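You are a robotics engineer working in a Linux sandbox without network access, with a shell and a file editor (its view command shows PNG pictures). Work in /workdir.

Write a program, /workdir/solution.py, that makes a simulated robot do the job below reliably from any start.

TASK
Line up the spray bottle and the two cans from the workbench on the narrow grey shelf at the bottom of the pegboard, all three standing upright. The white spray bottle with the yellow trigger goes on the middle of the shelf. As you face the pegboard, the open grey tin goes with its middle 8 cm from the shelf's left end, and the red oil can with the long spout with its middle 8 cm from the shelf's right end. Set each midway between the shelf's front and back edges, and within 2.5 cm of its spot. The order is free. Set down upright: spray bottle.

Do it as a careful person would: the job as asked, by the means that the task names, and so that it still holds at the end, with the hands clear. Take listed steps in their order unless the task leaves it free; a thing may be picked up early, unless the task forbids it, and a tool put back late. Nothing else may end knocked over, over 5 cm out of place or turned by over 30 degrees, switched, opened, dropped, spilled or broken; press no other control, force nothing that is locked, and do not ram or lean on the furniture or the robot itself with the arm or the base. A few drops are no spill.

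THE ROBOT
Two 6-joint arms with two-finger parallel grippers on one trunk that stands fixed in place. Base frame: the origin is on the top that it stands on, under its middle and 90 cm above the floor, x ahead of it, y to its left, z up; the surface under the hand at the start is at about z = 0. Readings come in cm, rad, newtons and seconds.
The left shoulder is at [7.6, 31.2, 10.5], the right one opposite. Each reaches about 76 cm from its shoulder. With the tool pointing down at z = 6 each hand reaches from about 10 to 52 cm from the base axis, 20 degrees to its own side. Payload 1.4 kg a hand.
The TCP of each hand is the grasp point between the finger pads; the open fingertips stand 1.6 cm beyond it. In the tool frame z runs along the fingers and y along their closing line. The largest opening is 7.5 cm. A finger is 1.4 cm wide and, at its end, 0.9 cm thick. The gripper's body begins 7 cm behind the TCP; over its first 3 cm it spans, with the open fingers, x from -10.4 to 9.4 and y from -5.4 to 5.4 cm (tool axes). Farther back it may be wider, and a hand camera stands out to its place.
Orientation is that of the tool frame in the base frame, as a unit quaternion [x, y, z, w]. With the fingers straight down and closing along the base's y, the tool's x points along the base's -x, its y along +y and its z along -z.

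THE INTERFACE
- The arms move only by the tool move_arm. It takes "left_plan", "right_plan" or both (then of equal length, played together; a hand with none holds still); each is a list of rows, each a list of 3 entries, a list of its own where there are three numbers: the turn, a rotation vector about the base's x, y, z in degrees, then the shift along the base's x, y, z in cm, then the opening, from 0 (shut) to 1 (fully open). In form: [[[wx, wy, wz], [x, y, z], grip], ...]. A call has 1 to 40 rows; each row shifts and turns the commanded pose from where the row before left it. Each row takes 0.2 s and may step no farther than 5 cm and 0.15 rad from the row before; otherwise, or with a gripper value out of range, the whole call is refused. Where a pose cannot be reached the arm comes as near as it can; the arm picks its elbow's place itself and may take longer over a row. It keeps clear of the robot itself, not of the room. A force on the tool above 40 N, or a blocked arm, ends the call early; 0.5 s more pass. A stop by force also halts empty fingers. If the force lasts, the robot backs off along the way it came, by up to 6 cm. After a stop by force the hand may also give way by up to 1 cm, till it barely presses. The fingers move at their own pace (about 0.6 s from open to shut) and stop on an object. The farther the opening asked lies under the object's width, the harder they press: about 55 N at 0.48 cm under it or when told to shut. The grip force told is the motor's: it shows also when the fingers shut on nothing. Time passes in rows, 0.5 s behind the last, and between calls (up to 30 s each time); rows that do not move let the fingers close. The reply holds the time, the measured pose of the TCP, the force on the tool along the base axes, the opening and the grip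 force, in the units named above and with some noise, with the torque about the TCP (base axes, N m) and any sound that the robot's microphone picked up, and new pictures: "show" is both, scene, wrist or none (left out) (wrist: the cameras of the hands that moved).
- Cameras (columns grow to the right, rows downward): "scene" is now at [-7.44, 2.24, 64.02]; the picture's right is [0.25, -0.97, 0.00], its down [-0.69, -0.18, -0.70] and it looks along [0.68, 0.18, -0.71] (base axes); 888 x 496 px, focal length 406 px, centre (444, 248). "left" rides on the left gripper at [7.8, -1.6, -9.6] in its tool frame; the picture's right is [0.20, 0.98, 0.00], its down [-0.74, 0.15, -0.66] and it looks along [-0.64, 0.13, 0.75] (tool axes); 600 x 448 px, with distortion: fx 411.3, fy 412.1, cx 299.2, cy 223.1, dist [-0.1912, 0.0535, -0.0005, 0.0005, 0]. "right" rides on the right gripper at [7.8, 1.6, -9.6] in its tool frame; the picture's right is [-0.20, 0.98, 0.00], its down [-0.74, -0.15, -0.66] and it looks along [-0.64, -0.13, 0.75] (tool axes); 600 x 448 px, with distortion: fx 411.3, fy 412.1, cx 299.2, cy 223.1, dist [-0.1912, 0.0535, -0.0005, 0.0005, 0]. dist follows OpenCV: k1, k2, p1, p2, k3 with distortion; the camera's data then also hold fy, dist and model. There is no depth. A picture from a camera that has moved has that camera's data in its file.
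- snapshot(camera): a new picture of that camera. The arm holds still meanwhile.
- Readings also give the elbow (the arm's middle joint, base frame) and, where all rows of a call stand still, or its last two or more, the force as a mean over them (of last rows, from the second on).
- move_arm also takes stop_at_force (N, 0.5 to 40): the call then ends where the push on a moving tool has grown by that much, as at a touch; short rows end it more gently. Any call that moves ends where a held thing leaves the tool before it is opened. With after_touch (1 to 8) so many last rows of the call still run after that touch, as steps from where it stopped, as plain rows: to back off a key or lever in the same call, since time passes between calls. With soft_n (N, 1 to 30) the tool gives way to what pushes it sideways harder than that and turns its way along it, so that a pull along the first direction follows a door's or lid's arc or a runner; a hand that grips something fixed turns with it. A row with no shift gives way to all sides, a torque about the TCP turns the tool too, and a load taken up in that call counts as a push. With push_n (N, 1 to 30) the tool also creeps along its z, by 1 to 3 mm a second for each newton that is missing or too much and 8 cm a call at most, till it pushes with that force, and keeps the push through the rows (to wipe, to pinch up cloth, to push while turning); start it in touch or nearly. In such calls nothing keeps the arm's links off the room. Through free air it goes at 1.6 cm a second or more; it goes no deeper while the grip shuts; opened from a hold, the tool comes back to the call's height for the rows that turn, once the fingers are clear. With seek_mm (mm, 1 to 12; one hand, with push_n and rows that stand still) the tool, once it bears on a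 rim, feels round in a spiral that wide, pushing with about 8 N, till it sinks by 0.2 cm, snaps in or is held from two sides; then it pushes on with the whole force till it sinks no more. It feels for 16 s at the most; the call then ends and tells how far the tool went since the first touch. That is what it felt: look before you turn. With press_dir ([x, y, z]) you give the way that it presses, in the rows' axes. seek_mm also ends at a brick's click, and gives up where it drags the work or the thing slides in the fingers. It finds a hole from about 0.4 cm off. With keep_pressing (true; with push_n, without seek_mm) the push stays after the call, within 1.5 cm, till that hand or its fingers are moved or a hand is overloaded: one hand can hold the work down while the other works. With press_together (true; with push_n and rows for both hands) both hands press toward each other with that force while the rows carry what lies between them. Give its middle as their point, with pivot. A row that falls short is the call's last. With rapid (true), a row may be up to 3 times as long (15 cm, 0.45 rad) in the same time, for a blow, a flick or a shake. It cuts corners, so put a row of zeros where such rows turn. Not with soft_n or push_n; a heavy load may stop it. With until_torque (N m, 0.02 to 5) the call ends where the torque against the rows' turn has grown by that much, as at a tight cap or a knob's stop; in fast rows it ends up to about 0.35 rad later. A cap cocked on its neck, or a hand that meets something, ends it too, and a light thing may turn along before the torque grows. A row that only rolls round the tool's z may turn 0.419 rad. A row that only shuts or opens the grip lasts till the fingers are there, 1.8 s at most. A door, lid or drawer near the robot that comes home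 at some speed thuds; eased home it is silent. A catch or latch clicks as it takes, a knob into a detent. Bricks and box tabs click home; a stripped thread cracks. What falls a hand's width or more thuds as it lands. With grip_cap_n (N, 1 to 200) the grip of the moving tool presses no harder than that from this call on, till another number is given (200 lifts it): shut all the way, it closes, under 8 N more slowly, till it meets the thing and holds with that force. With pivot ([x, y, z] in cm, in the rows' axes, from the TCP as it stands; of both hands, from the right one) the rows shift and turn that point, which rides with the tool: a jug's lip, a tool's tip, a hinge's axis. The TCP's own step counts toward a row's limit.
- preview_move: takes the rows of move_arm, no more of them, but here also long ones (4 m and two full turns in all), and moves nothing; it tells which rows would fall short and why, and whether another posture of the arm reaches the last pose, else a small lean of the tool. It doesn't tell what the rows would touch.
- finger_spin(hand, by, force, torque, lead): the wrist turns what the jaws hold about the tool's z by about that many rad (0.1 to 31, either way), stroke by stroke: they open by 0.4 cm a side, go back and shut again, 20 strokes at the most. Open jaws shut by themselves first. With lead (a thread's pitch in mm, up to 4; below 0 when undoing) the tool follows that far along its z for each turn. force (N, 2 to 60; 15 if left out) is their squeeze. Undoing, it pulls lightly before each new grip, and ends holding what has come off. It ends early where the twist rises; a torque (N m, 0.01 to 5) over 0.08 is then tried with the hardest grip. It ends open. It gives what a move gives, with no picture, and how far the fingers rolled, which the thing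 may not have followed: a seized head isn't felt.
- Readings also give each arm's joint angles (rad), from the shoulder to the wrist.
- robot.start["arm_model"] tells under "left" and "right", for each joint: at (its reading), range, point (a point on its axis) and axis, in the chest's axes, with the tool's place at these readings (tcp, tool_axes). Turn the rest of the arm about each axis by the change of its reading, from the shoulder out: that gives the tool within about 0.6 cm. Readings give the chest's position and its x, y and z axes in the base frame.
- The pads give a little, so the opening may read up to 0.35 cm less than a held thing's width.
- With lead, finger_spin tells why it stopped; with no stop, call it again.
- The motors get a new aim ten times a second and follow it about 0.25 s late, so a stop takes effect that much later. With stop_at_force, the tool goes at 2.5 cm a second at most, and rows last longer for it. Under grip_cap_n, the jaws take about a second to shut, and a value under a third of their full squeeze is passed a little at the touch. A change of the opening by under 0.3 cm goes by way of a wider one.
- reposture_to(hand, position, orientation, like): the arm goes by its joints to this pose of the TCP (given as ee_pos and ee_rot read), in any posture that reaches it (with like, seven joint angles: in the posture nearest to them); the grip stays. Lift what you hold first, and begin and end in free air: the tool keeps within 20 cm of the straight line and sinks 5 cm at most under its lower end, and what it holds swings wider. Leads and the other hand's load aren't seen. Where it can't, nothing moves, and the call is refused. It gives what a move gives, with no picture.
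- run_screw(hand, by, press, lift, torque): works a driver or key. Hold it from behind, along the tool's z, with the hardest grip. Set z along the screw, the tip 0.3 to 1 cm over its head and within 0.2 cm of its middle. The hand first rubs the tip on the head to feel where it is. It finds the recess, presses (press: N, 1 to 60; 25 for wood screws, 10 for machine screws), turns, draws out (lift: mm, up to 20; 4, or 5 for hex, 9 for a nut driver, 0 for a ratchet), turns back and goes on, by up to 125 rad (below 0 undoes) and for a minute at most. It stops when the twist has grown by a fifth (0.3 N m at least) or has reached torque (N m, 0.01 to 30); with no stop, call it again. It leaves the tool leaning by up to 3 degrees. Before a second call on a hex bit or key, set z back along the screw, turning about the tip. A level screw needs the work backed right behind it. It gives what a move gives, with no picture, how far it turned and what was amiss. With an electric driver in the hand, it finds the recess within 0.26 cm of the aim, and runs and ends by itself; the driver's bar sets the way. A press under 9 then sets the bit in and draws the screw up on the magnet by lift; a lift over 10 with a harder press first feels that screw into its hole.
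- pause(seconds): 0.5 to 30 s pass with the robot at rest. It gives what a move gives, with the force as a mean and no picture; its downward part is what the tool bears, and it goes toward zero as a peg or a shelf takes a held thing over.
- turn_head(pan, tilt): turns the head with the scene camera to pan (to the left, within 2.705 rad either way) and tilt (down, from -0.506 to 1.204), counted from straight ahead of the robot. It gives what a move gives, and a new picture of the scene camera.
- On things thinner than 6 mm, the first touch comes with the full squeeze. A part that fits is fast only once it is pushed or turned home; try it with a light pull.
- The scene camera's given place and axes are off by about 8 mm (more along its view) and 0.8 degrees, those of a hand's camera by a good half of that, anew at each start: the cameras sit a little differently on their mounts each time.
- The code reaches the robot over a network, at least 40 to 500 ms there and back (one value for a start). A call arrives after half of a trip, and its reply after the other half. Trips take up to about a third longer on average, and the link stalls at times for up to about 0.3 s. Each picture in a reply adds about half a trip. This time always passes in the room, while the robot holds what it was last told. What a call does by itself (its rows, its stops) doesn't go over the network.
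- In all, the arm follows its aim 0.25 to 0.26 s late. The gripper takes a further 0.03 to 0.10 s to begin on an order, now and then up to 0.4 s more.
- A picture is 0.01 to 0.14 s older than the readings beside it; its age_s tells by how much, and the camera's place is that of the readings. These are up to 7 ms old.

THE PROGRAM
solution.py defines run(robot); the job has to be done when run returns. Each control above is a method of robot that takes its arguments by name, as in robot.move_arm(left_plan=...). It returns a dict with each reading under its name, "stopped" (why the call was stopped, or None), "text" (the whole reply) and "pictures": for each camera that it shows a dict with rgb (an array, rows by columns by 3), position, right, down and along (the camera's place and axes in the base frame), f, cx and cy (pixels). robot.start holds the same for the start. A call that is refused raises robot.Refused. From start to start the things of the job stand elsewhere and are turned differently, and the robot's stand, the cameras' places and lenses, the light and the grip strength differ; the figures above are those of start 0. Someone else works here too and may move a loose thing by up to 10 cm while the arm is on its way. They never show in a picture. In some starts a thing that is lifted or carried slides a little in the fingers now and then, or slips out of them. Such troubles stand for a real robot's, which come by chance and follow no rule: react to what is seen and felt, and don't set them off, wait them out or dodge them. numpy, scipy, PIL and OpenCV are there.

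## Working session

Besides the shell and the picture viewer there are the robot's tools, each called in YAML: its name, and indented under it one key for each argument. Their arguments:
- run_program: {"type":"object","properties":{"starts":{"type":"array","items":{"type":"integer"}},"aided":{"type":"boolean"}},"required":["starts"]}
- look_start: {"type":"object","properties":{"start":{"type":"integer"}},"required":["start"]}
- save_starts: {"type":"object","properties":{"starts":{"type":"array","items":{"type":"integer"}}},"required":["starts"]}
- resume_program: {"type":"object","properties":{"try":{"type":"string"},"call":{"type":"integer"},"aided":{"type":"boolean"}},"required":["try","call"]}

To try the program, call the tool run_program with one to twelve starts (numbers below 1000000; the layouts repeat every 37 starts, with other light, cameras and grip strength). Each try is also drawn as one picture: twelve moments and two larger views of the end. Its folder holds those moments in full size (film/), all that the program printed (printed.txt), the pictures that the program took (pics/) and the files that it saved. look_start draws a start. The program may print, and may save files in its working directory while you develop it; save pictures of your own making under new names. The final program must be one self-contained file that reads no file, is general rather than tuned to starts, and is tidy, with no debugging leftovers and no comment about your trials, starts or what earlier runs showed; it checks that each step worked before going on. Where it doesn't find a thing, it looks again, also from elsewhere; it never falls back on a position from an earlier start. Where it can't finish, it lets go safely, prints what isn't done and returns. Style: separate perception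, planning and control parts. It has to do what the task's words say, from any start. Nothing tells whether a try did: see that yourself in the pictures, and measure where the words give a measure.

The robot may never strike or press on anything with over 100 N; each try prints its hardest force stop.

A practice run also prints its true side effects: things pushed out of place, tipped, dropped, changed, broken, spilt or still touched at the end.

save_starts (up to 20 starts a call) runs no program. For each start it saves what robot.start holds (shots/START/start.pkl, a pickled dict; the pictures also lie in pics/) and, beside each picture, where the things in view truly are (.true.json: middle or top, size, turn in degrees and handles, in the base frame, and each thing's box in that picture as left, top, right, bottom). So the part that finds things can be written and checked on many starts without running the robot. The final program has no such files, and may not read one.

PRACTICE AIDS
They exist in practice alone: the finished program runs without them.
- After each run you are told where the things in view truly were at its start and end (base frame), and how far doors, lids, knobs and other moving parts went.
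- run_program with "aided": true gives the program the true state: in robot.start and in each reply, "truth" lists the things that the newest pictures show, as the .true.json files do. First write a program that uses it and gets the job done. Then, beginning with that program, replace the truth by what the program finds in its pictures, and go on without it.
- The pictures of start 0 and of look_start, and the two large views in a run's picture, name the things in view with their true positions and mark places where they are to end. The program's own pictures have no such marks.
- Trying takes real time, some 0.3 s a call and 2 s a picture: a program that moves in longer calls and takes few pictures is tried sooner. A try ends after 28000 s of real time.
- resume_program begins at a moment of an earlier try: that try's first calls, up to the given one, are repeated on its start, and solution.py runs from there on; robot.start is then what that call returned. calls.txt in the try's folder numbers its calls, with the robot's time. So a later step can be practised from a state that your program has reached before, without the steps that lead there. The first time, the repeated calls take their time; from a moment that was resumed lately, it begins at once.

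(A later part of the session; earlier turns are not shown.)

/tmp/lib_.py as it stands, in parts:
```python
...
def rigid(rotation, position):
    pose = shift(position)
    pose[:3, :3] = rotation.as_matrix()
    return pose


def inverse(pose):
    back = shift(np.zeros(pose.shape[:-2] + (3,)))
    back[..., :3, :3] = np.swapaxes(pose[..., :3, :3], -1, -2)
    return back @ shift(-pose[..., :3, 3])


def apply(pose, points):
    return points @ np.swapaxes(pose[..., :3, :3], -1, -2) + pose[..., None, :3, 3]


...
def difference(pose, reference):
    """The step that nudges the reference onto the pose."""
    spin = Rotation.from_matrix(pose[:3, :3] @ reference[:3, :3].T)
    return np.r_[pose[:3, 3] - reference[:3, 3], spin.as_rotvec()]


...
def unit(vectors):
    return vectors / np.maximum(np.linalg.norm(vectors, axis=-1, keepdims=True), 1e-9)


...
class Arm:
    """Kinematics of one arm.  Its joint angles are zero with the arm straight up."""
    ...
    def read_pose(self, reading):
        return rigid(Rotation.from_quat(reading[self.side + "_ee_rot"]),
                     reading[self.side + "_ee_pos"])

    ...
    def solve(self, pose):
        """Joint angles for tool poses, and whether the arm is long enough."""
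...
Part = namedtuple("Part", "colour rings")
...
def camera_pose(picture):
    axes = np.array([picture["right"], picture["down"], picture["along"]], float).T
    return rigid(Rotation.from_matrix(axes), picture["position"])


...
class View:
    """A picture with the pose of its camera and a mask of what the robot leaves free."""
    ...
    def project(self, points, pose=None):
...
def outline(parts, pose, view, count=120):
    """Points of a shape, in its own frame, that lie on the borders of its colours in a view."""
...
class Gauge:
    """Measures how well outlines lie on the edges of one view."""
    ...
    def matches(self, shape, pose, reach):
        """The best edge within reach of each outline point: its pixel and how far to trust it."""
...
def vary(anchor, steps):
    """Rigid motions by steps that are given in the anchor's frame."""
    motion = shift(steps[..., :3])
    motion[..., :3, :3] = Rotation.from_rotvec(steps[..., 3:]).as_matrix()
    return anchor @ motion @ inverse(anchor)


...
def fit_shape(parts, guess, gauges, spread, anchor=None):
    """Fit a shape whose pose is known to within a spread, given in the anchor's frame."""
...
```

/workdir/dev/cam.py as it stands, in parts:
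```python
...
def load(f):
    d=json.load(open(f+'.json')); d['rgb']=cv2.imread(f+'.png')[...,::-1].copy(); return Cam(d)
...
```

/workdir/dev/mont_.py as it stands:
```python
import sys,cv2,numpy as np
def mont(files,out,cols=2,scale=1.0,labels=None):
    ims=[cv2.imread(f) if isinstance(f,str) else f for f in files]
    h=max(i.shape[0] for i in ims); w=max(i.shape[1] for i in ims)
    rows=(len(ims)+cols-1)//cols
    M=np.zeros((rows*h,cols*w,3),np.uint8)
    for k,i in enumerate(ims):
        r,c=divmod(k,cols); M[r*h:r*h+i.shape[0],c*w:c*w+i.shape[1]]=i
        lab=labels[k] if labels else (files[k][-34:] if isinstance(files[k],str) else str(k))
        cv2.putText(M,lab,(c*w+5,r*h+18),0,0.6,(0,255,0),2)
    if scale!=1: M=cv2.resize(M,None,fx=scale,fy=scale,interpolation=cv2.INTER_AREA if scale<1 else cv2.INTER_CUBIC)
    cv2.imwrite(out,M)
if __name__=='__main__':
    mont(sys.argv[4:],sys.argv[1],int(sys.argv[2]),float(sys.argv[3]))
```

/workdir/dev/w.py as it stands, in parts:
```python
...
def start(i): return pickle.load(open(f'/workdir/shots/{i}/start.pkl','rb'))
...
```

```bash
cd /workdir && cat parts/30_plan.py && cat dev/w.py dev/p1.py dev/s6.py
```

```text
# =============================================================================
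# Planning
# =============================================================================

APPROACH = 6.0          # straight way of the hand to and from a thing
AMPLE = 4.5             # clearance beyond which more is worth nothing
JOINT_SLACK = 0.05
LOOKOUTS = [(26, 45, 33, 15, 42)]
METRIC = np.array([1, 1, 1, 18, 18, 18.0])

Grasps = namedtuple("Grasps", "pose width cost wide narrow")
Transfer = namedtuple("Transfer", "cost thing grasp width target final")


def under_pads(points):
    """Which points, given in the tool frame, lie between the fingers' inner faces."""
    x, z = points[..., 0], points[..., 2]
    return (z < 1.6) & (z > -6.2) & (x < 0.9) & (x > 1.3 * (z - 1.6) + 0.2)


def room_around(thing, tools, spheres):
    """Least gap between a thing and a set of the hand's spheres, at tool poses in the thing's frame."""
    return (thing.gap(apply(tools, spheres[:, :3])) - spheres[:, 3]).min(-1)


def sound_grasps(thing, opening, narrow, widest, candidates):
    """Of rows of cost and tool coordinates, those that fit round the thing and close on it evenly."""
    candidates = np.array(candidates)
    poses = tool_pose(candidates[:, 1:])
    room = room_around(thing, poses, np.vstack([PALM, HAND_CAMERA]))
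    fits = (room > 0.7) & (room_around(thing, poses, finger_spheres(opening)) > 0.5)
    kept = []
    for pose, cost in zip(poses[fits], (candidates[:, 0] + 6 * np.maximum(0, 2 - room))[fits]):
        points = apply(inverse(pose), thing.points)
        across = points[under_pads(points) & (np.abs(points[:, 1]) < opening / 2), 1]
        if len(across) and np.ptp(across) < widest and abs(across.max() + across.min()) < 0.6:
            kept.append((pose, np.ptp(across), cost))
    return Grasps(*map(np.array, zip(*kept)), opening, narrow)


def tin_grasps():
    """The wall is pinched from above the rim."""
    candidates = []
    for course, side, pitch in itertools.product(deg(np.arange(0, 360, 15)), (-1, 1),
                                                 (30, 33, 36, 39, 42, 45, 60, 75)):
        place = apply(turn(2, course), np.array([0.4 / np.tan(deg(pitch)), 4.1 * side, 5.3]))[0]
        candidates.append([0.5 * max(0, 45 - pitch), *place, course, 0, deg(pitch)])
    return sound_grasps(TIN, 4.2, 3.2, 1.2, candidates)


def bottle_grasps():
    """The head is held by its flat sides or, under the shelf, by its collar; both clear the trigger."""
    places = [(16, -3.2, 20.8), (6, -2.0, 20.9), (0, -0.8, 21.0), (6, 0.4, 21.0), (12, -0.6, 17.1)]
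    return sound_grasps(BOTTLE, FULL_OPENING, 6.0, 3.3, [
        [cost + 0.1 * abs(pitch - 5), x, 0, z, course, 0, deg(pitch)]
        for course, (cost, x, z), pitch in itertools.product(
            (0, np.pi), places, (-10, -5, 0, 5, 10, 20, 30, 40, 50, 60))])


def oil_can_grasps():
    """The straight part of the spout is pinched."""
    return sound_grasps(OIL_CAN, 6.5, 3.2, 0.9, [
        [2 * (z - 9.5) + 0.1 * abs(pitch - 20), 0, 0, z, course, 0, deg(pitch)]
        for course, z, pitch in itertools.product(
            deg(np.arange(0, 360, 15)), (9.5, 10.5, 11.5), (10, 15, 20, 30, 45))])


GRASPS = {TIN: tin_grasps(), BOTTLE: bottle_grasps(), OIL_CAN: oil_can_grasps()}


def segment_distance(points, a, b):
    along, offset = (b - a)[..., None, :], points - a[..., None, :]
    share = np.clip(np.einsum("...k,...k", offset, along) / (along ** 2).sum(-1), 0, 1)
    offset = offset - share[..., None] * along
    return np.sqrt(np.einsum("...k,...k", offset, offset))


class Space:
    """The room that the arm has, with one thing left out as the one it handles."""

    def __init__(self, world, opening, handled=None):
        self.arm, self.opening, self.handled = world.arm, opening, handled
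        self.to_board = inverse(world.board)
        self.things = [(thing, inverse(pose)) for thing, pose in world.poses.items()
                       if thing is not handled]
        idle = apply(self.to_board, world.idle_spheres[:, :3])
        radii = world.idle_spheres[:, 3:]
        self.obstacles = np.vstack([FITTINGS, np.c_[(idle - radii).min(0), (idle + radii).max(0)].ravel()])
        self.solids = np.vstack([SUPPORTS, self.obstacles])
        # While a thing is not found, it may stand anywhere on the bench.
        self.floor = TIN.height if len(world.poses) < len(THINGS) else 0.0

    def surroundings(self, centres, radii, boxes):
        gaps = box_distance(apply(self.to_board, centres), boxes, np.max(radii) + AMPLE + 1)
        gaps = np.minimum(gaps, segment_distance(centres, *HEAD_POST) - POST_RADIUS)
        for thing, frame in self.things:
            gaps = np.minimum(gaps, thing.gap(apply(frame, centres)))
        return (gaps - radii).min(-1)

    def own_body(self, centres, radii, upper_arm):
        foot = segment_distance(centres, self.arm.foot, self.arm.foot + self.arm.links[0, 2] * UP)
        upper = segment_distance(centres, upper_arm[:, 0], upper_arm[:, -2:].mean(1))
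        return (np.minimum(foot - FOOT_RADIUS, upper - UPPER_ARM[:, 3].max()) - radii).min(-1)

    def clearance(self, tools, loads=None, resting=False):
        """Least gap at each tool pose, with the handled thing at the poses in loads."""
        joints, slack = self.arm.joints_for(tools)
        gaps = np.full(len(tools), -10.0)
        able = slack > JOINT_SLACK
        if not able.any():
            return gaps
        centres, radii = self.arm.spheres(joints[able], self.opening)
        upper_arm, hand = centres[:, :len(UPPER_ARM)], len(UPPER_ARM) + len(FOREARM) + len(WRIST)
        least = [self.surroundings(centres, radii, self.solids),
                 self.own_body(centres[:, hand:], radii[hand:], upper_arm),
                 1.5 * ((centres[..., 2] - radii).min(-1) - self.floor)]
        if loads is not None:
            points = apply(loads[able], self.handled.outline)
            least += [self.surroundings(points, 0.1, self.obstacles if resting else self.solids),
                      self.own_body(points, 0.1, upper_arm)]
            least += [] if resting else [points[..., 2].min(-1)]
        gaps[able] = np.min(least, axis=0)
        return gaps


def on_shelf(pose):
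    return pose[..., 2, 3] > SHELF_TOP / 2


def opening_at(thing, rest):
    """How far the hand is open beside a thing; there is less room on the shelf."""
    return GRASPS[thing].narrow if on_shelf(rest) else GRASPS[thing].wide


def raised(world, rests):
    """Where a thing is carried just above its resting pose: over the lip, or low under the shelf."""
    cramped = (inverse(world.board) @ rests)[..., 0, 3] > -SHELF_DEPTH - 5
    lift = np.where(on_shelf(rests), LIP_TOP - SHELF_TOP + 1.1, np.where(cramped, 0.9, 2.5))
    return shift(lift[..., None] * UP) @ rests


def standing_off(world, rest):
    """Where the free carrying of a thing begins or ends."""
    return shift(-2.5 * on_shelf(rest) * world.board[:3, 0]) @ raised(world, rest)


def crowding(gap):
    return (AMPLE / np.clip(gap, 0.1, AMPLE)) ** 2


def best_entries(space, rests, tools):
    """The poses from which the open hand best comes straight to the tool poses, and their costs."""
    entries = np.stack([tools @ shift(-APPROACH * UP), shift(0.8 * APPROACH * UP) @ tools])
    hand, costs = space.arm.hand_spheres(space.opening), []
    for entry, surcharge in zip(entries, (0, 6)):
        gap = space.clearance(entry)
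        left = gap > 0.8
        way = inverse(rests[left]) @ np.linspace(tools[left], entry[left], 5)
        gap[left] *= room_around(space.handled, way, hand).min(0) > 0.4
        costs.append(np.where(gap > 0.8, 0.5 * crowding(gap) + surcharge, np.inf))
    return entries[np.argmin(costs, axis=0), np.arange(len(tools))], np.min(costs, axis=0)


def access_cost(world, thing, rests, grasps):
    """Cost of taking or leaving the thing at each resting pose with each grasp."""
    space = Space(world, opening_at(thing, rests[0]), thing)
    shape = len(rests), len(grasps)
    rests, grasps = np.repeat(rests, shape[1], axis=0), np.tile(grasps, (shape[0], 1, 1))
    tools, lifted = rests @ grasps, raised(world, rests)
    joints, slack = world.arm.joints_for(np.stack([tools, lifted @ grasps]))
    slack = slack.min(0)
    cost = 30 * np.maximum(0, 0.2 - slack) + 5 * (joints[0, :, 4:] ** 2).sum(-1)
    gap = np.where(slack > JOINT_SLACK + 0.04, AMPLE, 0.0)
    left = gap > 0.8
    gap[left] = space.clearance(tools[left])
    left = gap > 0.8
    gap[left] = np.minimum(gap[left], space.clearance((lifted @ grasps)[left], lifted[left], True))
    left = gap > 0.8
    cost[left] += crowding(gap[left]) + best_entries(space, rests[left], tools[left])[1]
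    return np.where(left, cost, np.inf).reshape(shape)


def shelf_spot(world, thing):
    return world.board @ shift([0.1 - SHELF_DEPTH / 2, thing.spot, SHELF_TOP])


def bench_spots(world):
    """Upright poses on the open bench, at a handy distance from the arm."""
    x, y = np.meshgrid(np.arange(-28, -13, 3.5), np.arange(-36, BENCH_LEFT_END - 6, 4))
    spots = world.board @ shift(np.c_[x.ravel(), y.ravel(), 0 * x.ravel()])
    out = distance(spots, shift(world.arm.foot))
    return spots[(out > 28) & (out < 46)]


def plan_transfer(world, thing, by_way_of_bench=False):
    """The best way to the thing's spot, or to a place on the bench from which there is one."""
    grasps, pose = GRASPS[thing], world.poses[thing]
    turns = turn(2, deg(np.arange(0, 360, 15)))
    goals = shelf_spot(world, thing) @ turns
    take = access_cost(world, thing, pose[None], grasps.pose)[0] + grasps.cost
    usable = np.flatnonzero(np.isfinite(take))
    if not len(usable):
        return None
    if by_way_of_bench:
        finish = access_cost(world, thing, goals[::2], grasps.pose).min(0) + grasps.cost
        onward = np.argsort(finish)[:40]
        spots = bench_spots(world)
        spots = spots[np.argsort(distance(spots, pose))[:24]]
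        targets = (spots[:, None] @ turns[::2]).reshape(-1, 4, 4)
        further = (access_cost(world, thing, targets, grasps.pose[onward]) + finish[onward]).min(1)
        further += 0.3 * distance(targets, pose)
        best = np.argsort(further)[:60]
        targets, further = targets[best], further[best]
    else:
        targets, further = goals, np.zeros(len(goals))
    costs = take[usable] + access_cost(world, thing, targets, grasps.pose[usable]) + further[:, None]
    target, k = np.unravel_index(np.argmin(costs), costs.shape)
    if not np.isfinite(costs[target, k]):
        return None
    return Transfer(costs[target, k], thing, grasps.pose[usable[k]], grasps.width[usable[k]],
                    targets[target], not by_way_of_bench)


def look_poses(world):
    """Poses beside the things, from which the hand camera sees the board's lower left corner."""
    x, y = world.arm.foot[:2]
    return tool_pose([[x + out * np.cos(deg(swing)), y + out * np.sin(deg(swing)), z, deg(course), 0, deg(pitch)]
                      for out, swing, z, course, pitch in LOOKOUTS])


def plan_route(space, start, goal, load=None, seed=0):
    """Tool coordinates of a roomy way between two poses; load is the held thing in the tool frame."""
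    rng = np.random.default_rng(seed)
    ends = tool_coords(np.stack([start, goal]))
    freedom = np.array([1, 1, 1, 1, 0, load is None]) / METRIC

    def gaps(coords):
        tools = tool_pose(coords)
        return space.clearance(tools, None if load is None else tools @ load)

    least = min(1.2, gaps(ends).min() - 0.3)

    def weights(coords):
        gap = gaps(coords)
        return np.where(gap > least, crowding(gap - least + 1.0), np.inf)

    def search(samples, count):
        weight = weights(samples)
        good = np.flatnonzero(np.isfinite(weight))[:count]
        nodes, weight = np.vstack([ends, samples[good]]), np.r_[weights(ends), weight[good]]
        length = np.linalg.norm((nodes[:, None] - nodes) * METRIC, axis=-1)
        near = length <= np.sort(length, axis=1)[:, min(24, len(nodes) - 1), None]
        near[0, 1] = True
        a, b = np.nonzero(np.triu(near | near.T, 1))
        cost = length[a, b] * np.minimum(weight[a], weight[b]) + 1.0
        edge = {pair: k for k, pair in enumerate(zip(a, b))}
        checked = set()
        for _ in range(150):
            total, previous = dijkstra(csr_matrix((cost, (a, b)), length.shape), False, 1, True)
            if not np.isfinite(total[0]):
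                return None
            path = [0]
            while path[-1] != 1:
                path.append(previous[path[-1]])
            fresh = {edge[min(pair), max(pair)] for pair in zip(path, path[1:])} - checked
            if not fresh:
                return nodes[path]
            lines = [np.linspace(nodes[a[k]], nodes[b[k]], int(length[a[k], b[k]] / 1.2) + 2)
                     for k in fresh]
            along = np.split(weights(np.vstack(lines)), np.cumsum([len(line) for line in lines]))
            for k, values in zip(fresh, along):
                cost[k] = (length[a[k], b[k]] + 1e-6) * values.mean() + 1.0
            checked |= fresh
        return None

    def scatter(path, count, spreads):
        share = np.clip(rng.uniform(-0.2, 1.2, count), 0, 1) * (len(path) - 1)
        base = np.stack([np.interp(share, np.arange(len(path)), column) for column in path.T], -1)
        return base + rng.choice(spreads, (count, 1)) * rng.normal(size=(count, 6)) * freedom

    if weights(np.linspace(*ends, 60)).mean() < 1.3:
        return ends
    for count in (250, 600):
        path = search(scatter(ends, 6 * count, (2.0, 5.0, 9.0, 14.0)), count)
        if path is not None:
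            smoother = search(np.vstack([path[1:-1], scatter(path, 150, (0.0, 1.0, 2.5))]), 80)
            return path if smoother is None else smoother
    return None
import pickle,sys,time,json,glob
import numpy as np
src=''.join(open(f).read() for f in sorted(glob.glob('/workdir/parts/[123]*.py')))
open('/tmp/lib_.py','w').write(src); sys.path.insert(0,'/tmp')
from lib_ import *
import lib_
NAMES={'nut tin':TIN,'degreaser spray bottle':BOTTLE,'oil can':OIL_CAN}
def truth(i):
    T={}
    for c in ['left','right','scene']:
        for t in json.load(open(f'/workdir/shots/{i}/pics/000_{c}.true.json'))['things']: T[t['name']]=t
    if 'pegboard shelf' not in T:
        s=T['bench scale']['centre']; T['pegboard shelf']={'top':[s[0]+5.4,s[1]+67,25.8]}
    return T
def true_pose(th,t):
    P=shift([t['centre'][0],t['centre'][1],t['foot_top_z'][0]])@turn(2,deg(t['yaw']))
    return P@shift([0.9,0,0]) if th is BOTTLE else P
def start(i): return pickle.load(open(f'/workdir/shots/{i}/start.pkl','rb'))
class W: pass
def true_world(i):
    s=start(i); T=truth(i); w=W(); w.arm=Arm(s,'left'); r=Arm(s,'right')
    c,rad=r.spheres(r.read_joints(s),7.5); w.idle_spheres=np.c_[c,rad]
    t=T['pegboard shelf']['top']; w.board=shift([t[0]+5,t[1],0])
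    w.poses={th:true_pose(th,T[n]) for n,th in NAMES.items()}
    return w,s
import time; t0=time.time()
from w import *
np.set_printoptions(suppress=True,precision=1,linewidth=200)
def co(P):
    c=tool_coords(P); c[3:]=np.degrees(c[3:]); return c
def pinfo(space,path,load):
    if path is None: return 'NO ROUTE'
    L=np.vstack([np.linspace(a,b,20) for a,b in zip(path,path[1:])]); T=tool_pose(L)
    g=space.clearance(T,None if load is None else T@load)
    return 'n%d l%2.0f %.1f/%.1f/%.1f'%(len(path),np.linalg.norm(np.diff(path,axis=0)*METRIC,axis=1).sum(),g[0],g.min(),g[-1])
for i in (map(int,sys.argv[1:]) if sys.argv[1:] else range(37)):
    w,s=true_world(i); cur=w.arm.read_pose(s); todo=list(THINGS); home=look_poses(w)[0]
    sp=Space(w,7.5); print('start',i,pinfo(sp,plan_route(sp,cur,home),None))
    while todo:
        t0=time.time()
        pl=[p for p in (plan_transfer(w,t) for t in todo) if p]
        if not pl: pl=[p for p in (plan_transfer(w,t,True) for t in todo) if p]
        if not pl: print('   STUCK',[t.name for t in todo]); break
        p=min(pl,key=lambda p:p.cost); t1=time.time(); th=p.thing
        pick=w.poses[th]@p.grasp; op=opening_at(th,w.poses[th])
        sp=Space(w,op); ent=best_entries(Space(w,op,th),w.poses[th][None],pick[None])[0][0]; r1=plan_route(sp,home,ent); t2=time.time()
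        sp2=Space(w,p.width,th); place=p.target@p.grasp
        r2=plan_route(sp2,standing_off(w,w.poses[th])@p.grasp,standing_off(w,p.target)@p.grasp,inverse(p.grasp)); t3=time.time()
        w.poses[th]=p.target; op=opening_at(th,p.target); cur=best_entries(Space(w,op,th),p.target[None],place[None])[0][0]
        sp3=Space(w,op); r3=plan_route(sp3,cur,home)
        print(' %-4s%s %2.0f'%(th.name[:3],' ' if p.final else 'STG',p.cost),co(pick)[[2,3,5]].round().astype(int),co(place)[3].round(),'|',pinfo(sp,r1,None),'|',pinfo(sp2,r2,inverse(p.grasp)),'|',pinfo(sp3,r3,None))
        if p.final: todo.remove(th)
from w import *
from mont_ import mont
np.set_printoptions(suppress=True,precision=2,linewidth=200)
def groups(arm,joints,opening):
    c,r=arm.spheres(joints,opening); n=np.cumsum([len(UPPER_ARM),len(FOREARM),len(WRIST),3,len(PALM)-3,len(HAND_CAMERA),len(FINGER)])
    return list(zip(np.split(c,n),np.split(r,n)))
def draw(v,parts,pose,size=70,zoom=3,others=()):
    c=v.project(apply(pose,np.vstack([p.rings.reshape(-1,3) for p in parts]))); m=((c.min(0)+c.max(0))/2).round().astype(int)
    im=cv2.warpAffine(v.rgb,np.array([[zoom,0,zoom*(size-m[0])],[0,zoom,zoom*(size-m[1])]],float),(2*size*zoom,)*2,flags=cv2.INTER_CUBIC).clip(0,255).astype(np.uint8)[...,::-1].copy()
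    o=outline(parts,pose,v,150)
    for q in v.project(apply(pose,o.points)): cv2.circle(im,tuple((zoom*(q-m+size)).round().astype(int).tolist()),1,(0,255,0),-1)
    return im
if __name__=='__main__':
  ims=[]
  for i in map(int,sys.argv[1:]):
    w,s=true_world(i); pic=s['pictures']['scene']; v=View(pic,camera_pose(pic))
    for side in ('left','right'):
        a=Arm(s,side)
        for c,r in groups(a,a.read_joints(s),7.5): v.hide(c,r+0.3)
    r=register(v,inverse(w.board)@v.pose,(1,1.5)); v.pose=w.board@r[0]; wh=board_white(v,r[0])
    x,y=np.meshgrid(np.arange(-42,2,1.),np.arange(-55,16,1.)); places=apply(w.board,np.c_[x.ravel(),y.ravel(),0*x.ravel()])
    g=Gauge(v,wh); line='%2d'%i
    for th,n in ((OIL_CAN,1),(BOTTLE,8),(TIN,1)):
        t0=time.time()
        c=likely_places(th.parts,turn(2,np.arange(n)*2*np.pi/n),places,g); t1=time.time()
        fits=[fit_shape(th.parts,p,[g],[.7,.7,0,0,0,.4*(n>1)]) for p in c]
        fits.sort(key=lambda f:-merit(f.quality*f.seen,f.seen)); f=fits[0]
        if th is not TIN: f=fit_shape(th.parts,best_turn(th.parts,f.pose,[g]),[g],[.15,.15,0,0,0,.15])
        d=difference(f.pose,w.poses[th]); line+=' | %5.2f %5.2f %4.0f q%.2f s%.2f (%.2f %.2f) %.1f %.1f'%(d[0],d[1],np.degrees(d[5])*(th is not TIN),f.quality,f.seen,fits[1].quality,fits[1].seen,t1-t0,time.time()-t1)
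        ims.append(draw(v,th.parts,f.pose))
        for p in th.parts:
            P=apply(f.pose,p.rings.reshape(-1,3)); v.hide(P,np.full(len(P),0.2))
    print(line)
  mont(ims[:12],'/workdir/v/a.png',4,1)
```

View /workdir/start0/pics/000_scene.png

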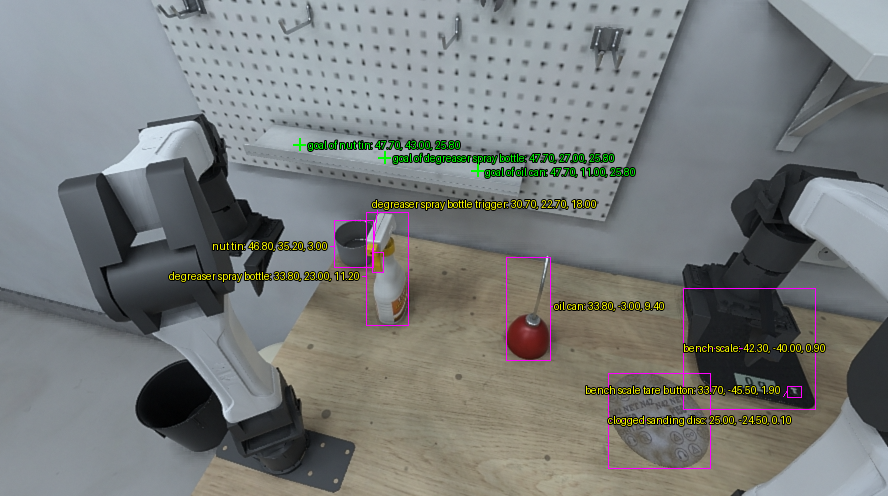

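```bash
cd /workdir && cat solution.py && ls runs/*; cat tab.py; python3 tab.py | head -60
```

```text
import numpy as np, pickle, time
from scipy.spatial.transform import Rotation as Rot
def rot(v): return Rot.from_rotvec(v).as_matrix()
def rvec(R): return Rot.from_matrix(R).as_rotvec()
def tool_R(yaw,pitch,roll=0):
    "degrees; pitch below horizontal"
    R0=np.array([[0,0,1],[0,1,0],[-1,0,0.]])
    return rot([0,0,np.radians(yaw)])@rot([0,np.radians(pitch),0])@R0@rot([0,0,np.radians(roll)])
class Kin:
    def __init__(s,start,hand):
        m=start['arm_model'][hand]; c=np.array(start['chest position'])
        k=[0,1,3,4,5,6]; s.k=k
        s.at=np.array(m['at'])[k]; s.rng=np.array(m['range'])[k]; s.pt=np.array(m['point'])[k]+c
        s.ax=np.array(m['axis'])[k]; s.ax/=np.linalg.norm(s.ax,axis=1)[:,None]
        s.p0=np.array(m['tcp'])+c; s.R0=Rot.from_matrix(np.array(m['tool_axes']).T).as_matrix()
    def fk(s,q,full=False):
        R=np.eye(3); t=np.zeros(3); P=[];A=[]
        for i in range(6):
            P.append(R@s.pt[i]+t); A.append(R@s.ax[i])
            r=rot(s.ax[i]*(q[i]-s.at[i])); t=R@(s.pt[i]-r@s.pt[i])+t; R=R@r
        if full: return R@s.p0+t,R@s.R0,np.array(P),np.array(A)
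        return R@s.p0+t,R@s.R0
    def ik(s,p,R,q):
        q=np.array(q,float)
        for it in range(200):
            pp,RR,P,A=s.fk(q,True)
            e=np.r_[p-pp,20*rvec(R@RR.T)]
            if np.linalg.norm(e)<0.01: break
            J=np.vstack([np.cross(A,pp-P).T,20*A.T])
            d=np.linalg.solve(J.T@J+1*np.eye(6),J.T@e); d*=min(1,0.3/np.abs(d).max())
            q=np.clip(q+d,s.rng[:,0],s.rng[:,1])
        return q,np.linalg.norm(e)
class Ex:
    def __init__(s,robot):
        s.r=robot; s.last=robot.start; s.log=[('start',robot.start)]
        s.kin={h:Kin(robot.start,h) for h in('left','right')}
        s.cmd={h:s.pose(h) for h in s.kin}; s.grip={h:1.0 for h in s.kin}
    def pose(s,h): return np.array(s.last[h+'_ee_pos']),Rot.from_quat(s.last[h+'_ee_rot']).as_matrix()
    def q(s,h): return np.array(s.last[h+'_joint angles'])[[0,1,3,4,5,6]]
    def rec(s,tag,r):
        s.last={**s.last,**r}; s.log.append((tag,r)); return r
    def send(s,h,poses,tag='',grip=None,**kw):
        if grip is not None: s.grip[h]=grip
        rows=[]; p0,R0=s.cmd[h]
        for p,R in poses:
            rows.append([np.degrees(rvec(R@R0.T)).tolist(),(p-p0).tolist(),s.grip[h]]); p0,R0=p,R
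        show=kw.pop('show',None)
        for i in range(0,len(rows),40):
            k=dict(kw)
            if show and i+40>=len(rows): k['show']=show
            r=s.rec(tag,s.r.move_arm(**{h+'_plan':rows[i:i+40]},**k))
        s.cmd[h]=(p0,R0); p,R=s.pose(h); pf,Rf=s.kin[h].fk(s.q(h))
        print(tag,h,'t',r['t'],'cmd',p0.round(2),'err',(p-p0).round(2),np.degrees(rvec(R@R0.T)).round(1),'fk',(pf-p).round(2),np.degrees(rvec(Rf@R.T)).round(1),'F',r[h+'_contact_force'],'w',r[h+'_grip_width'],r[h+'_grasp_force'],'q',s.q(h).round(2),r['stopped'])
        if r['stopped']: print(r['text']); s.cmd[h]=(p,R)
        return r
    def line(s,h,p,R=None,step=3,**kw):
        p0,R0=s.cmd[h]; p=np.array(p,float); R=R0 if R is None else R; w=rvec(R@R0.T)
        n=int(max(1,np.ceil(np.linalg.norm(p-p0)/step),np.ceil(np.linalg.norm(w)/0.12)))
        return s.send(h,[(p0+(p-p0)*k/n,rot(w*k/n)@R0) for k in range(1,n+1)],**kw)
    def save(s):
        pickle.dump(s.log,open('log.pkl','wb'))
def _goto(s,h,p,R,**kw):
    k=s.kin[h]; q0,_=k.ik(*s.cmd[h],s.q(h)); q1,err=k.ik(np.array(p,float),R,q0)
    if err>0.1: print('UNREACHABLE',kw.get('tag'),err,q1.round(2)); return None
    n=2
    while True:
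        P=[k.fk(q0+(q1-q0)*i/n) for i in range(n+1)]
        if max(np.linalg.norm(a[0]-b[0]) for a,b in zip(P,P[1:]))<3.5 and max(np.linalg.norm(rvec(a[1]@b[1].T)) for a,b in zip(P,P[1:]))<0.13: break
        n+=1
    return s.send(h,P[1:],**kw)
Ex.goto=_goto
CAMP={'left':np.array([7.8,-1.6,-9.6]),'right':np.array([7.8,1.6,-9.6])}
def view(h,eye,yaw,pitch):
    R=tool_R(yaw,pitch); return np.array(eye)-R@CAMP[h],R
def _ik(s,p,R,q):
    sg=np.sign(s.ax[0][2]); base=np.array([s.pt[0][0],s.pt[0][1],0])
    W=p-R@np.array([4.4,0,16.64])-base; a1=np.arctan2(W[1],W[0]); M=rot([0,0,-a1])@R
    th=np.arctan2(M[0,2],M[2,2])%(2*np.pi); a5=-np.arcsin(M[1,2]); a6=np.arctan2(M[1,0],M[1,1])
    r=np.hypot(W[0],W[1])-2-7.4*np.sin(th); z=W[2]-10.52-7.4*np.cos(th)
    L1,L2=26.4,np.hypot(6,24.49); c=(r*r+z*z-L1**2-L2**2)/(2*L1*L2); b=np.arccos(np.clip(c,-1,1))
    q2=np.arctan2(r,z)-np.arctan2(L2*np.sin(b),L1+L2*np.cos(b)); q3=b+np.arctan2(6,24.49)
    q=np.clip([sg*a1,q2,q3,th-q2-q3,sg*a5+np.pi/2,sg*a6],s.rng[:,0],s.rng[:,1])
    pp,RR=s.fk(q); return q,np.linalg.norm(np.r_[p-pp,20*rvec(R@RR.T)])*0.5
Kin.ik=_ik
def plan():
    return [('right',[30,-28,19],tool_R(0,70),None),
    ('right',*view('right',[38,-29,9],80,42),'wrist'),
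    ('right',*view('right',[30,-27,9],50,42),'wrist'),
    ('right',*view('right',[33,-31,23],70,65),'wrist'),
    ('right',*view('right',[22,-20,26],70,60),None),
    ('right',*view('right',[22,-12,13],80,45),'wrist'),
    ('right',*view('right',[22,-7,11],80,42),'wrist'),
    ('right',*view('right',[22,-3,19],80,45),'wrist'),
    ('right',*view('right',[20,-3,30],70,65),'wrist'),
    ('left',[26,46,17],tool_R(20,80),None),
    ('left',*view('left',[25,38,12],-25,58),'wrist'),
    ('left',*view('left',[27,34,7],-20,42),'wrist'),
    ('left',*view('left',[21,40,20],-20,70),'wrist'),
    ('left',[30,38,36],tool_R(0,30),'wrist'),
    ('left',[34,24,38],tool_R(0,0),'wrist'),
    ('right',*view('right',[21,-3,36],75,33),'wrist'),
    ('right',*view('right',[28,-4,34],80,30),'wrist'),
    ('left',[34,24,38],tool_R(0,0,90),None),
    ('right',*view('right',[21,-3,36],75,33),'wrist'),
    ('left',[34,24,38],tool_R(0,0,-90),None),
    ('right',*view('right',[21,-3,36],75,33),'wrist'),
    ('left',[34,24,38],tool_R(0,0),None),
    ('right',*view('right',[28,-18,30],60,41),'wrist'),
    ('right',*view('right',[38,-18,29],65,41),'wrist'),
    ('left',[42,38,33],tool_R(0,40),'wrist'),
    ('left',[42,22,37],tool_R(0,25),'wrist'),
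    ('left',[42,8,35],tool_R(-20,30),'wrist'),
    ]
def run(robot):
    e=Ex(robot)
    try:
        for i,(h,p,R,show) in enumerate(plan()):
            e.goto(h,p,R,tag=str(i))
            if show: e.rec('snap%d'%i,robot.snapshot(camera=h))
    finally: e.save()
runs/003_start0:
calls.txt
film
film.png
log.pkl
pics
printed.txt
solution.py

runs/004_start3:
calls.txt
film
film.png
log.pkl
pics
printed.txt
solution.py
import json,pickle,glob,os
import numpy as np
for i in sorted(int(x) for x in os.listdir('shots')):
    s=pickle.load(open(f'shots/{i}/start.pkl','rb'))
    T={}
    for c in ['left','right','scene']:
        for t in json.load(open(f'shots/{i}/pics/000_{c}.true.json'))['things']: T[t['name']]=t
    print(i,'L',s['left_ee_pos'],'R',s['right_ee_pos'],'head',s['head pan, tilt'],s['pictures']['scene']['position'],s['pictures']['scene']['f'], s['chest position'])
    for n,t in T.items():
        if 'size' in t: print('    ',n,t.get('centre',t.get('top')),t['size'],t['yaw'],t.get('foot_top_z'))
0 L [23.89, 46.16, 12.56] R [30.91, -29.74, 12.56] head [0.255, 0.789] [-7.44  2.24 64.02] 406.2 [0.01, 0.01, 10.52]
     degreaser spray bottle [33.8, 23.0, 11.2] [9.9, 5.2, 22.5] 5.0 [0.0, 22.5]
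     pegboard shelf [47.7, 27.0, 25.8] [47.2, 9.0] -90.0 None
     nut tin [46.8, 35.2, 3.0] [8.6, 8.6, 6.0] 96.0 [0.0, 6.0]
     oil can [33.8, -3.0, 9.4] [7.9, 7.8, 18.9] -1.0 [0.0, 18.9]
     clogged sanding disc [25.0, -24.5, 0.1] [15.0, 15.0, 0.1] -60.0 [0.0, 0.1]
     bench scale [42.3, -40.0, 0.9] [17.0, 22.0, 1.8] -90.0 [0.0, 1.8]
1 L [23.94, 46.2, 11.52] R [38.86, -21.93, 13.11] head [0.22, 0.696] [-6.91  2.04 64.87] 380.0 [0.0, -0.0, 10.48]
     degreaser spray bottle [31.9, 17.1, 11.2] [9.9, 5.2, 22.5] 0.0 [0.0, 22.5]
     pegboard shelf [47.7, 32.0, 25.8] [47.2, 9.0] -90.0 None
     nut tin [44.0, 29.2, 3.0] [8.6, 8.6, 6.0] 88.0 [0.0, 6.0]
     oil can [49.3, 7.3, 9.4] [7.9, 7.8, 18.9] 174.0 [0.0, 18.9]
     bench scale [42.3, -35.0, 0.9] [17.0, 22.0, 1.8] -90.0 [0.0, 1.8]
     clogged sanding disc [25.0, -19.5, 0.1] [15.0, 15.0, 0.1] -60.0 [0.0, 0.1]
     ink pad [31.6, -61.0, 0.7] [11.0, 7.2, 1.4] 0.0 [0.0, 1.4]
     blue backing pad [42.3, -32.0, 55.0] [14.9, 14.9, 3.9] 30.0 [53.0, 56.9]
2 L [30.68, 29.71, 13.34] R [39.72, -29.76, 13.15] head [0.19, 0.735] [-7.04  1.73 64.52] 405.5 [0.01, -0.01, 10.51]
     degreaser spray bottle [30.2, 19.8, 11.2] [9.9, 5.2, 22.5] 0.0 [0.0, 22.5]
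     pegboard shelf [52.7, 27.0, 25.8] [47.2, 9.0] -90.0 None
     nut tin [41.2, 31.4, 3.0] [8.6, 8.6, 6.0] -81.0 [0.0, 6.0]
     oil can [48.0, 11.7, 9.4] [7.9, 7.8, 18.9] -105.0 [0.0, 18.9]
     clogged sanding disc [30.0, -24.5, 0.1] [15.0, 15.0, 0.1] -60.0 [0.0, 0.1]
     bench scale [47.3, -40.0, 0.9] [17.0, 22.0, 1.8] -90.0 [0.0, 1.8]
     rubber stamp [26.8, -63.0, 3.9] [6.2, 3.2, 7.8] -90.0 [0.0, 7.8]
     ink pad [36.6, -66.0, 0.7] [11.0, 7.2, 1.4] 0.0 [0.0, 1.4]
     blue backing pad [47.3, -37.0, 55.0] [14.9, 14.9, 3.9] 30.0 [53.0, 56.9]
3 L [23.89, 46.14, 13.08] R [30.68, -29.75, 13.08] head [0.209, 0.869] [-7.79  1.74 63.34] 366.5 [0.0, 0.02, 10.5]
     degreaser spray bottle [22.6, 15.9, 11.2] [9.9, 5.2, 22.5] 0.0 [0.0, 22.5]
     pegboard shelf [47.7, 22.0, 25.8] [47.2, 9.0] -90.0 None
     nut tin [48.3, 23.4, 3.0] [8.6, 8.6, 6.0] 178.0 [0.0, 6.0]
     oil can [36.3, -8.9, 9.4] [7.9, 7.8, 18.9] -92.0 [0.0, 18.9]
     clogged sanding disc [25.0, -29.5, 0.1] [15.0, 15.0, 0.1] -60.0 [0.0, 0.1]
     bench scale [42.3, -45.0, 0.9] [17.0, 22.0, 1.8] -90.0 [0.0, 1.8]
4 L [30.87, 29.74, 13.14] R [39.84, -29.74, 13.11] head [0.356, 0.63] [-7.01  3.35 65.5 ] 371.4 [-0.01, 0.0, 10.49]
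     degreaser spray bottle [40.2, 18.2, 11.2] [9.9, 5.2, 22.5] 0.0 [0.0, 22.5]
     pegboard shelf [52.7, 27.0, 25.8] [47.2, 9.0] -90.0 None
     nut tin [38.1, 29.1, 3.0] [8.6, 8.6, 6.0] 172.0 [0.0, 6.0]
     oil can [46.2, 7.3, 9.4] [7.9, 7.8, 18.9] -74.0 [0.0, 18.9]
     clogged sanding disc [30.0, -24.5, 0.1] [15.0, 15.0, 0.1] -60.0 [0.0, 0.1]
     bench scale [47.3, -40.0, 0.9] [17.0, 22.0, 1.8] -90.0 [0.0, 1.8]
5 L [30.85, 29.7, 13.12] R [39.96, -29.74, 13.08] head [0.164, 0.693] [-6.8   1.52 64.9 ] 346.8 [0.01, -0.01, 10.5]
     degreaser spray bottle [50.5, 12.5, 11.2] [9.9, 5.2, 22.5] 0.0 [0.0, 22.5]
     pegboard shelf [52.7, 22.0, 25.8] [47.2, 9.0] -90.0 None
     nut tin [36.0, 28.8, 3.0] [8.6, 8.6, 6.0] 85.0 [0.0, 6.0]
     oil can [51.6, 1.0, 9.4] [7.9, 7.8, 18.9] 17.0 [0.0, 18.9]
     clogged sanding disc [30.0, -29.5, 0.1] [15.0, 15.0, 0.1] -60.0 [0.0, 0.1]
     bench scale [47.3, -45.0, 0.9] [17.0, 22.0, 1.8] -90.0 [0.0, 1.8]
     blue backing pad [47.3, -42.0, 55.0] [14.9, 14.9, 3.9] 30.0 [53.0, 56.9]
     ink pad [36.6, -71.0, 0.7] [11.0, 7.2, 1.4] 0.0 [0.0, 1.4]
6 L [23.83, 46.11, 13.12] R [38.76, -21.94, 13.15] head [0.166, 0.871] [-7.73  1.38 63.33] 375.8 [0.01, 0.01, 10.5]
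     degreaser spray bottle [21.6, 18.0, 11.2] [9.9, 5.2, 22.5] 0.0 [0.0, 22.5]
     pegboard shelf [47.7, 32.0, 25.8] [47.2, 9.0] -90.0 None
     nut tin [38.6, 37.2, 3.0] [8.6, 8.6, 6.0] -178.0 [0.0, 6.0]
     oil can [32.9, -4.9, 9.4] [7.9, 7.8, 18.9] -86.0 [0.0, 18.9]
     bench scale [42.3, -35.0, 0.9] [17.0, 22.0, 1.8] -90.0 [0.0, 1.8]
     clogged sanding disc [25.0, -19.5, 0.1] [15.0, 15.0, 0.1] -60.0 [0.0, 0.1]
     rubber stamp [21.8, -58.0, 3.9] [6.2, 3.2, 7.8] -90.0 [0.0, 7.8]
     ink pad [31.6, -61.0, 0.7] [11.0, 7.2, 1.4] 0.0 [0.0, 1.4]
7 L [30.62, 29.72, 13.41] R [39.83, -29.75, 13.45] head [0.541, 0.714] [-8.08  4.76 64.71] 315.1 [-0.0, -0.01, 10.49]
     degreaser spray bottle [30.7, 21.0, 11.2] [9.9, 5.2, 22.5] 1.0 [0.0, 22.5]Traceback (most recent call last):
  File "/workdir/tab.py", line 10, in <module>
    if 'size' in t: print('    ',n,t.get('centre',t.get('top')),t['size'],t['yaw'],t.get('foot_top_z'))
                    ~~~~~^^^^^^^^^^^^^^^^^^^^^^^^^^^^^^^^^^^^^^^^^^^^^^^^^^^^^^^^^^^^^^^^^^^^^^^^^^^^^^
BrokenPipeError: [Errno 32] Broken pipe
```

```bash
cd /workdir && cat > dev/f1.py <<'EOF'
from w import *
from mont_ import mont
np.set_printoptions(suppress=True,precision=2,linewidth=200)
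S=[(1.5, -0.35, 0.72, 0.3), (-1.0, -2.2, 0.9, 0.7), (-4.9, -5, 1.25, 2.0), (-6.4, -6, 1.35, 2.0)]
def finger_parts(opening):
    return [Part("dark", np.array([[[x, side*(opening/2+y), z] for x, y in ((back,0),(front,0),(front,t),(back,t))] for z, back, front, t in S])) for side in (-1,1)]
log=pickle.load(open('/workdir/runs/004_start3/log.pkl','rb'))
s=log[0][1]; arm=Arm(s,'left'); last=dict(s); ims=[]
for tag,r in log:
    last.update(r)
    if 'left' in r.get('pictures',{}) and len(ims)<4 and tag in('start','snap13','snap14','snap10'):
        pic=r['pictures']['left']; mount=inverse(arm.read_pose(last))@camera_pose(pic)
        v=View(pic,mount); g=Gauge(v,np.array([180,180,180.]))
        parts=finger_parts(last['left_grip_width'])
        f=fit_shape(parts,np.eye(4),[g],[.4,.4,.4,.008,.008,.008],mount)
        d=difference(f.pose,np.eye(4)); print(tag,d[:3],np.degrees(d[3:]),f.quality,f.seen, mount[:3,3])
        im=np.ascontiguousarray((255*(v.rgb/255)**0.6).astype(np.uint8)[...,::-1])
        o=outline(parts,f.pose,v,400)
        for q in v.project(apply(f.pose,o.points)): cv2.circle(im,tuple(q.round().astype(int).tolist()),1,(0,255,0),-1)
        ims.append(im)
mont(ims,'/workdir/v/a.png',2,1)
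EOF
cd dev && OMP_NUM_THREADS=1 python3 f1.py
```

```text
start [ 0.09 -0.1  -0.12] [ 0.27 -0.29  0.13] 0.7078549738765749 0.7033898305084745 [ 7.83 -1.6  -9.7 ]
snap10 [ 0.13 -0.09 -0.07] [ 0.31 -0.23  0.06] 0.6689029426711032 0.7043478260869565 [ 7.86 -1.59 -9.65]
snap13 [ 0.04 -0.06 -0.08] [ 0.25 -0.25  0.12] 0.7311558353173395 0.7142857142857141 [ 7.77 -1.59 -9.66]
snap14 [ 0.09 -0.07 -0.02] [ 0.3  -0.23  0.12] 0.6631356588647849 0.7166666666666666 [ 7.82 -1.58 -9.61]
```

View /workdir/v/a.png

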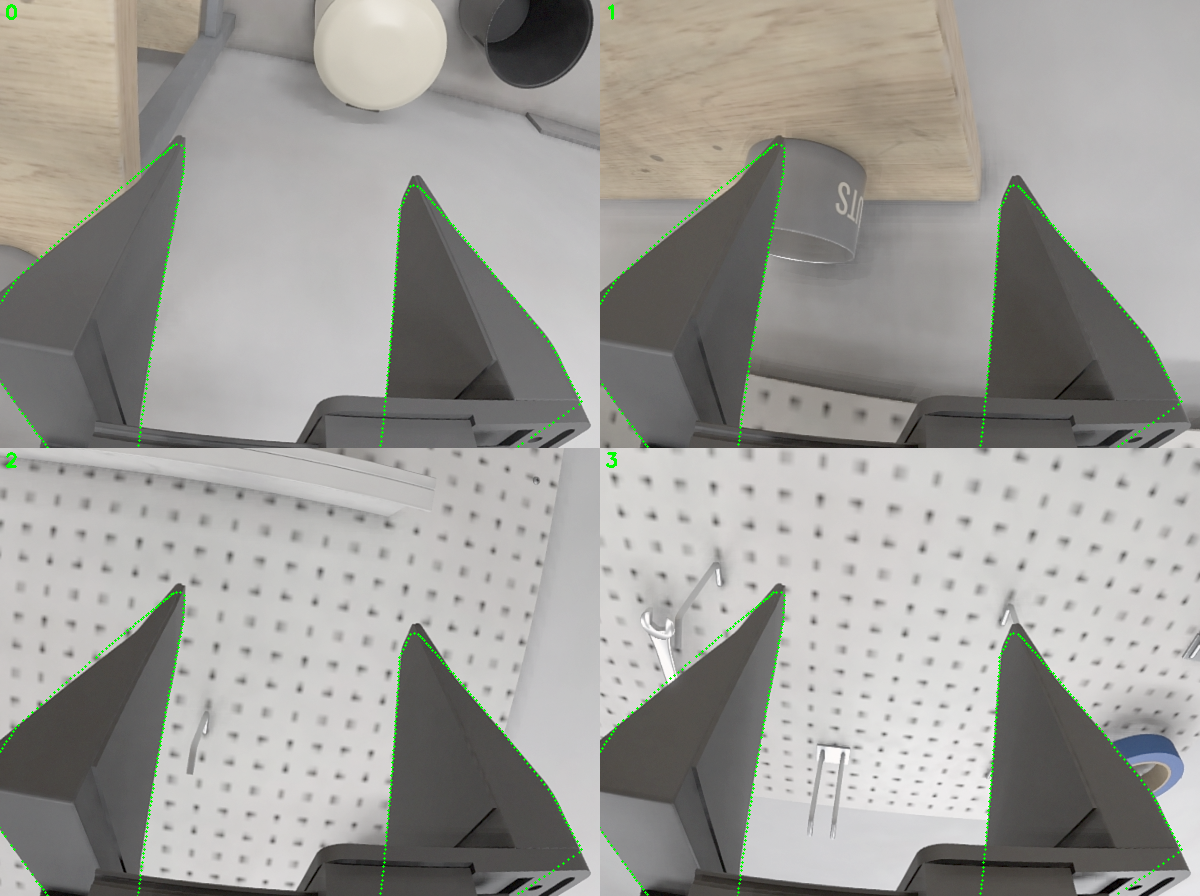

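```bash
cd /workdir && cat > dev/f2.py <<'EOF'
from w import *
from mont_ import mont
from scipy.sparse import lil_matrix
np.set_printoptions(suppress=True,precision=2,linewidth=200)
S0=np.array([(1.6, -0.35, 0.85, 0.3),(0.2,-1.4,0.85,0.5), (-1.2, -2.3, 0.9, 0.7), (-4.9, -5, 1.25, 2.0), (-6.4, -6, 1.35, 2.0)])
def finger_parts(S,opening):
    out=[]
    for side in (-1,1):
        R=np.array([[[x, side*(opening/2+y), z] for x, y in ((back,0),(front,0),(front,t),(back,t))] for z, back, front, t in S])
        out+=[Part('dark',R[k:k+2]) for k in range(len(R)-1)]
    return out
def mk(side):
    m=1 if side=='left' else -1
    ax=np.array([(0.203*m,0.979,0),(-0.739,0.153*m,-0.656),(-0.643,0.133*m,0.755)]).T
    return rigid(Rotation.from_matrix(ax),(7.81,-1.61*m,-9.69))
V=[]
for i in range(37):
    s=start(i)
    for side in ('left','right'):
        a=Arm(s,side); pic=s['pictures'][side]; mount=mk(side); v=View(pic,mount); v.free[370:]=0
        V.append((v,Gauge(v,np.full(3,1.3*np.percentile(v.rgb,70))),mount))
S=S0.copy(); sp=np.array([.4,.4,.4,.008,.008,.008])
poses=[fit_shape(finger_parts(S,7.5),np.eye(4),[g],sp,m).pose for v,g,m in V]
X=np.array([difference(inverse(m)@p@m,np.eye(4))/sp for p,(v,g,m) in zip(poses,V)])
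def sdist(hulls,px):
    best=None
    for h in hulls:
        a=h;b=np.roll(h,-1,0);d=b-a; n=unit(d[:,::-1]*[1,-1]); rel=px[:,None]-a
        sd=(rel*n).sum(-1).max(1); t=np.clip((rel*d).sum(-1)/((d*d).sum(-1)+1e-9),0,1); e=np.linalg.norm(rel-t[...,None]*d,axis=-1).min(1)
        x=np.where(sd>0,e,sd); best=x if best is None else np.minimum(best,x)
    return best
def res(S,x,v,m,px):
    P=vary(m,x*sp); hs=[]
    for p in finger_parts(S,7.5):
        q=v.project(apply(P,p.rings.reshape(-1,3))); hs.append(q[cv2.convexHull(q.astype(np.float32),returnPoints=False)[:,0]])
    return sdist(hs,px)
pr=np.tile([0.02,0.5,0.3,0.3],(len(S),1)); pr[0,0]=0.1
for it in range(6):
    n=S.size; H=np.diag(1/pr.ravel()**2); b=-(S-S0).ravel()/pr.ravel()**2; keep=[]; allr=[]
    for (v,g,m),x in zip(V,X):
        P=vary(m,x*sp); o=outline(finger_parts(S,7.5),P,v,900); px,tr=g.matches(o,P,8 if it<2 else 3)
        r=res(S,x,v,m,px); w=0.1*tr/(1+(r/(4 if it<2 else 1))**2); allr.append(r[tr>.5])
        Js=np.array([(res(S+0.01*e.reshape(S.shape),x,v,m,px)-r)/0.01 for e in np.eye(n)]).T
        Jx=np.array([(res(S,x+0.01*e,v,m,px)-r)/0.01 for e in np.eye(6)]).T
        A=np.linalg.inv(Jx.T*w@Jx+np.eye(6)); B=Js.T*w@Jx; bx=-Jx.T*w@r-x
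        H+=Js.T*w@Js-B@A@B.T; b+=-Js.T*w@r-B@A@bx; keep.append((A,B,bx))
    d=np.linalg.solve(H,b); S=S+d.reshape(S.shape)
    X=X+np.array([A@(bx-B.T@d) for A,B,bx in keep]); print(it,np.median(np.abs(np.concatenate(allr))),(X*sp)[:,:3].mean(0),(X*sp)[:,:3].std(0),X[:,3:].mean(0),X[:,3:].std(0))
print(S)
ims=[]
for k in (2,9,14,21):
    v,g,m=V[k]; P=vary(m,X[k]*sp); im=np.ascontiguousarray((255*(v.rgb/255)**0.6).astype(np.uint8)[...,::-1])
    for q in v.project(apply(P,outline(finger_parts(S,7.5),P,v,500).points)): cv2.circle(im,tuple(q.round().astype(int).tolist()),1,(0,255,0),-1)
    ims.append(im)
mont(ims,'/workdir/v/a.png',2,1)
EOF
cd dev && time OMP_NUM_THREADS=1 python3 f2.py
```

```text
0 0.6240562668323184 [-0.04  0.24  0.12] [0.27 0.23 0.51] [-0.12 -0.12  0.04] [0.47 0.46 0.81]
1 0.32674336870375476 [-0.04  0.23  0.11] [0.27 0.23 0.52] [-0.16 -0.13  0.03] [0.52 0.52 0.9 ]
2 0.3177141513399251 [-0.05  0.21  0.08] [0.26 0.23 0.52] [-0.17 -0.09  0.01] [0.44 0.44 0.89]
3 0.2915096041521744 [-0.05  0.19  0.05] [0.26 0.23 0.52] [-0.17 -0.09  0.  ] [0.42 0.44 0.89]
4 0.2785215270789755 [-0.05  0.18  0.04] [0.26 0.23 0.52] [-0.16 -0.08  0.  ] [0.41 0.43 0.89]
5 0.2702640292230378 [-0.05  0.17  0.03] [0.25 0.23 0.52] [-0.18 -0.09  0.  ] [0.41 0.42 0.88]
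[[ 1.63 -0.36  0.73  0.27]
 [ 0.2  -1.61  0.9   0.4 ]
 [-1.23 -2.58  0.98  0.57]
 [-4.89 -4.57  1.11  1.94]
 [-6.38 -6.01  1.32  2.2 ]]
real	1m52.437s
user	1m27.818s
sys	0m24.533s
```

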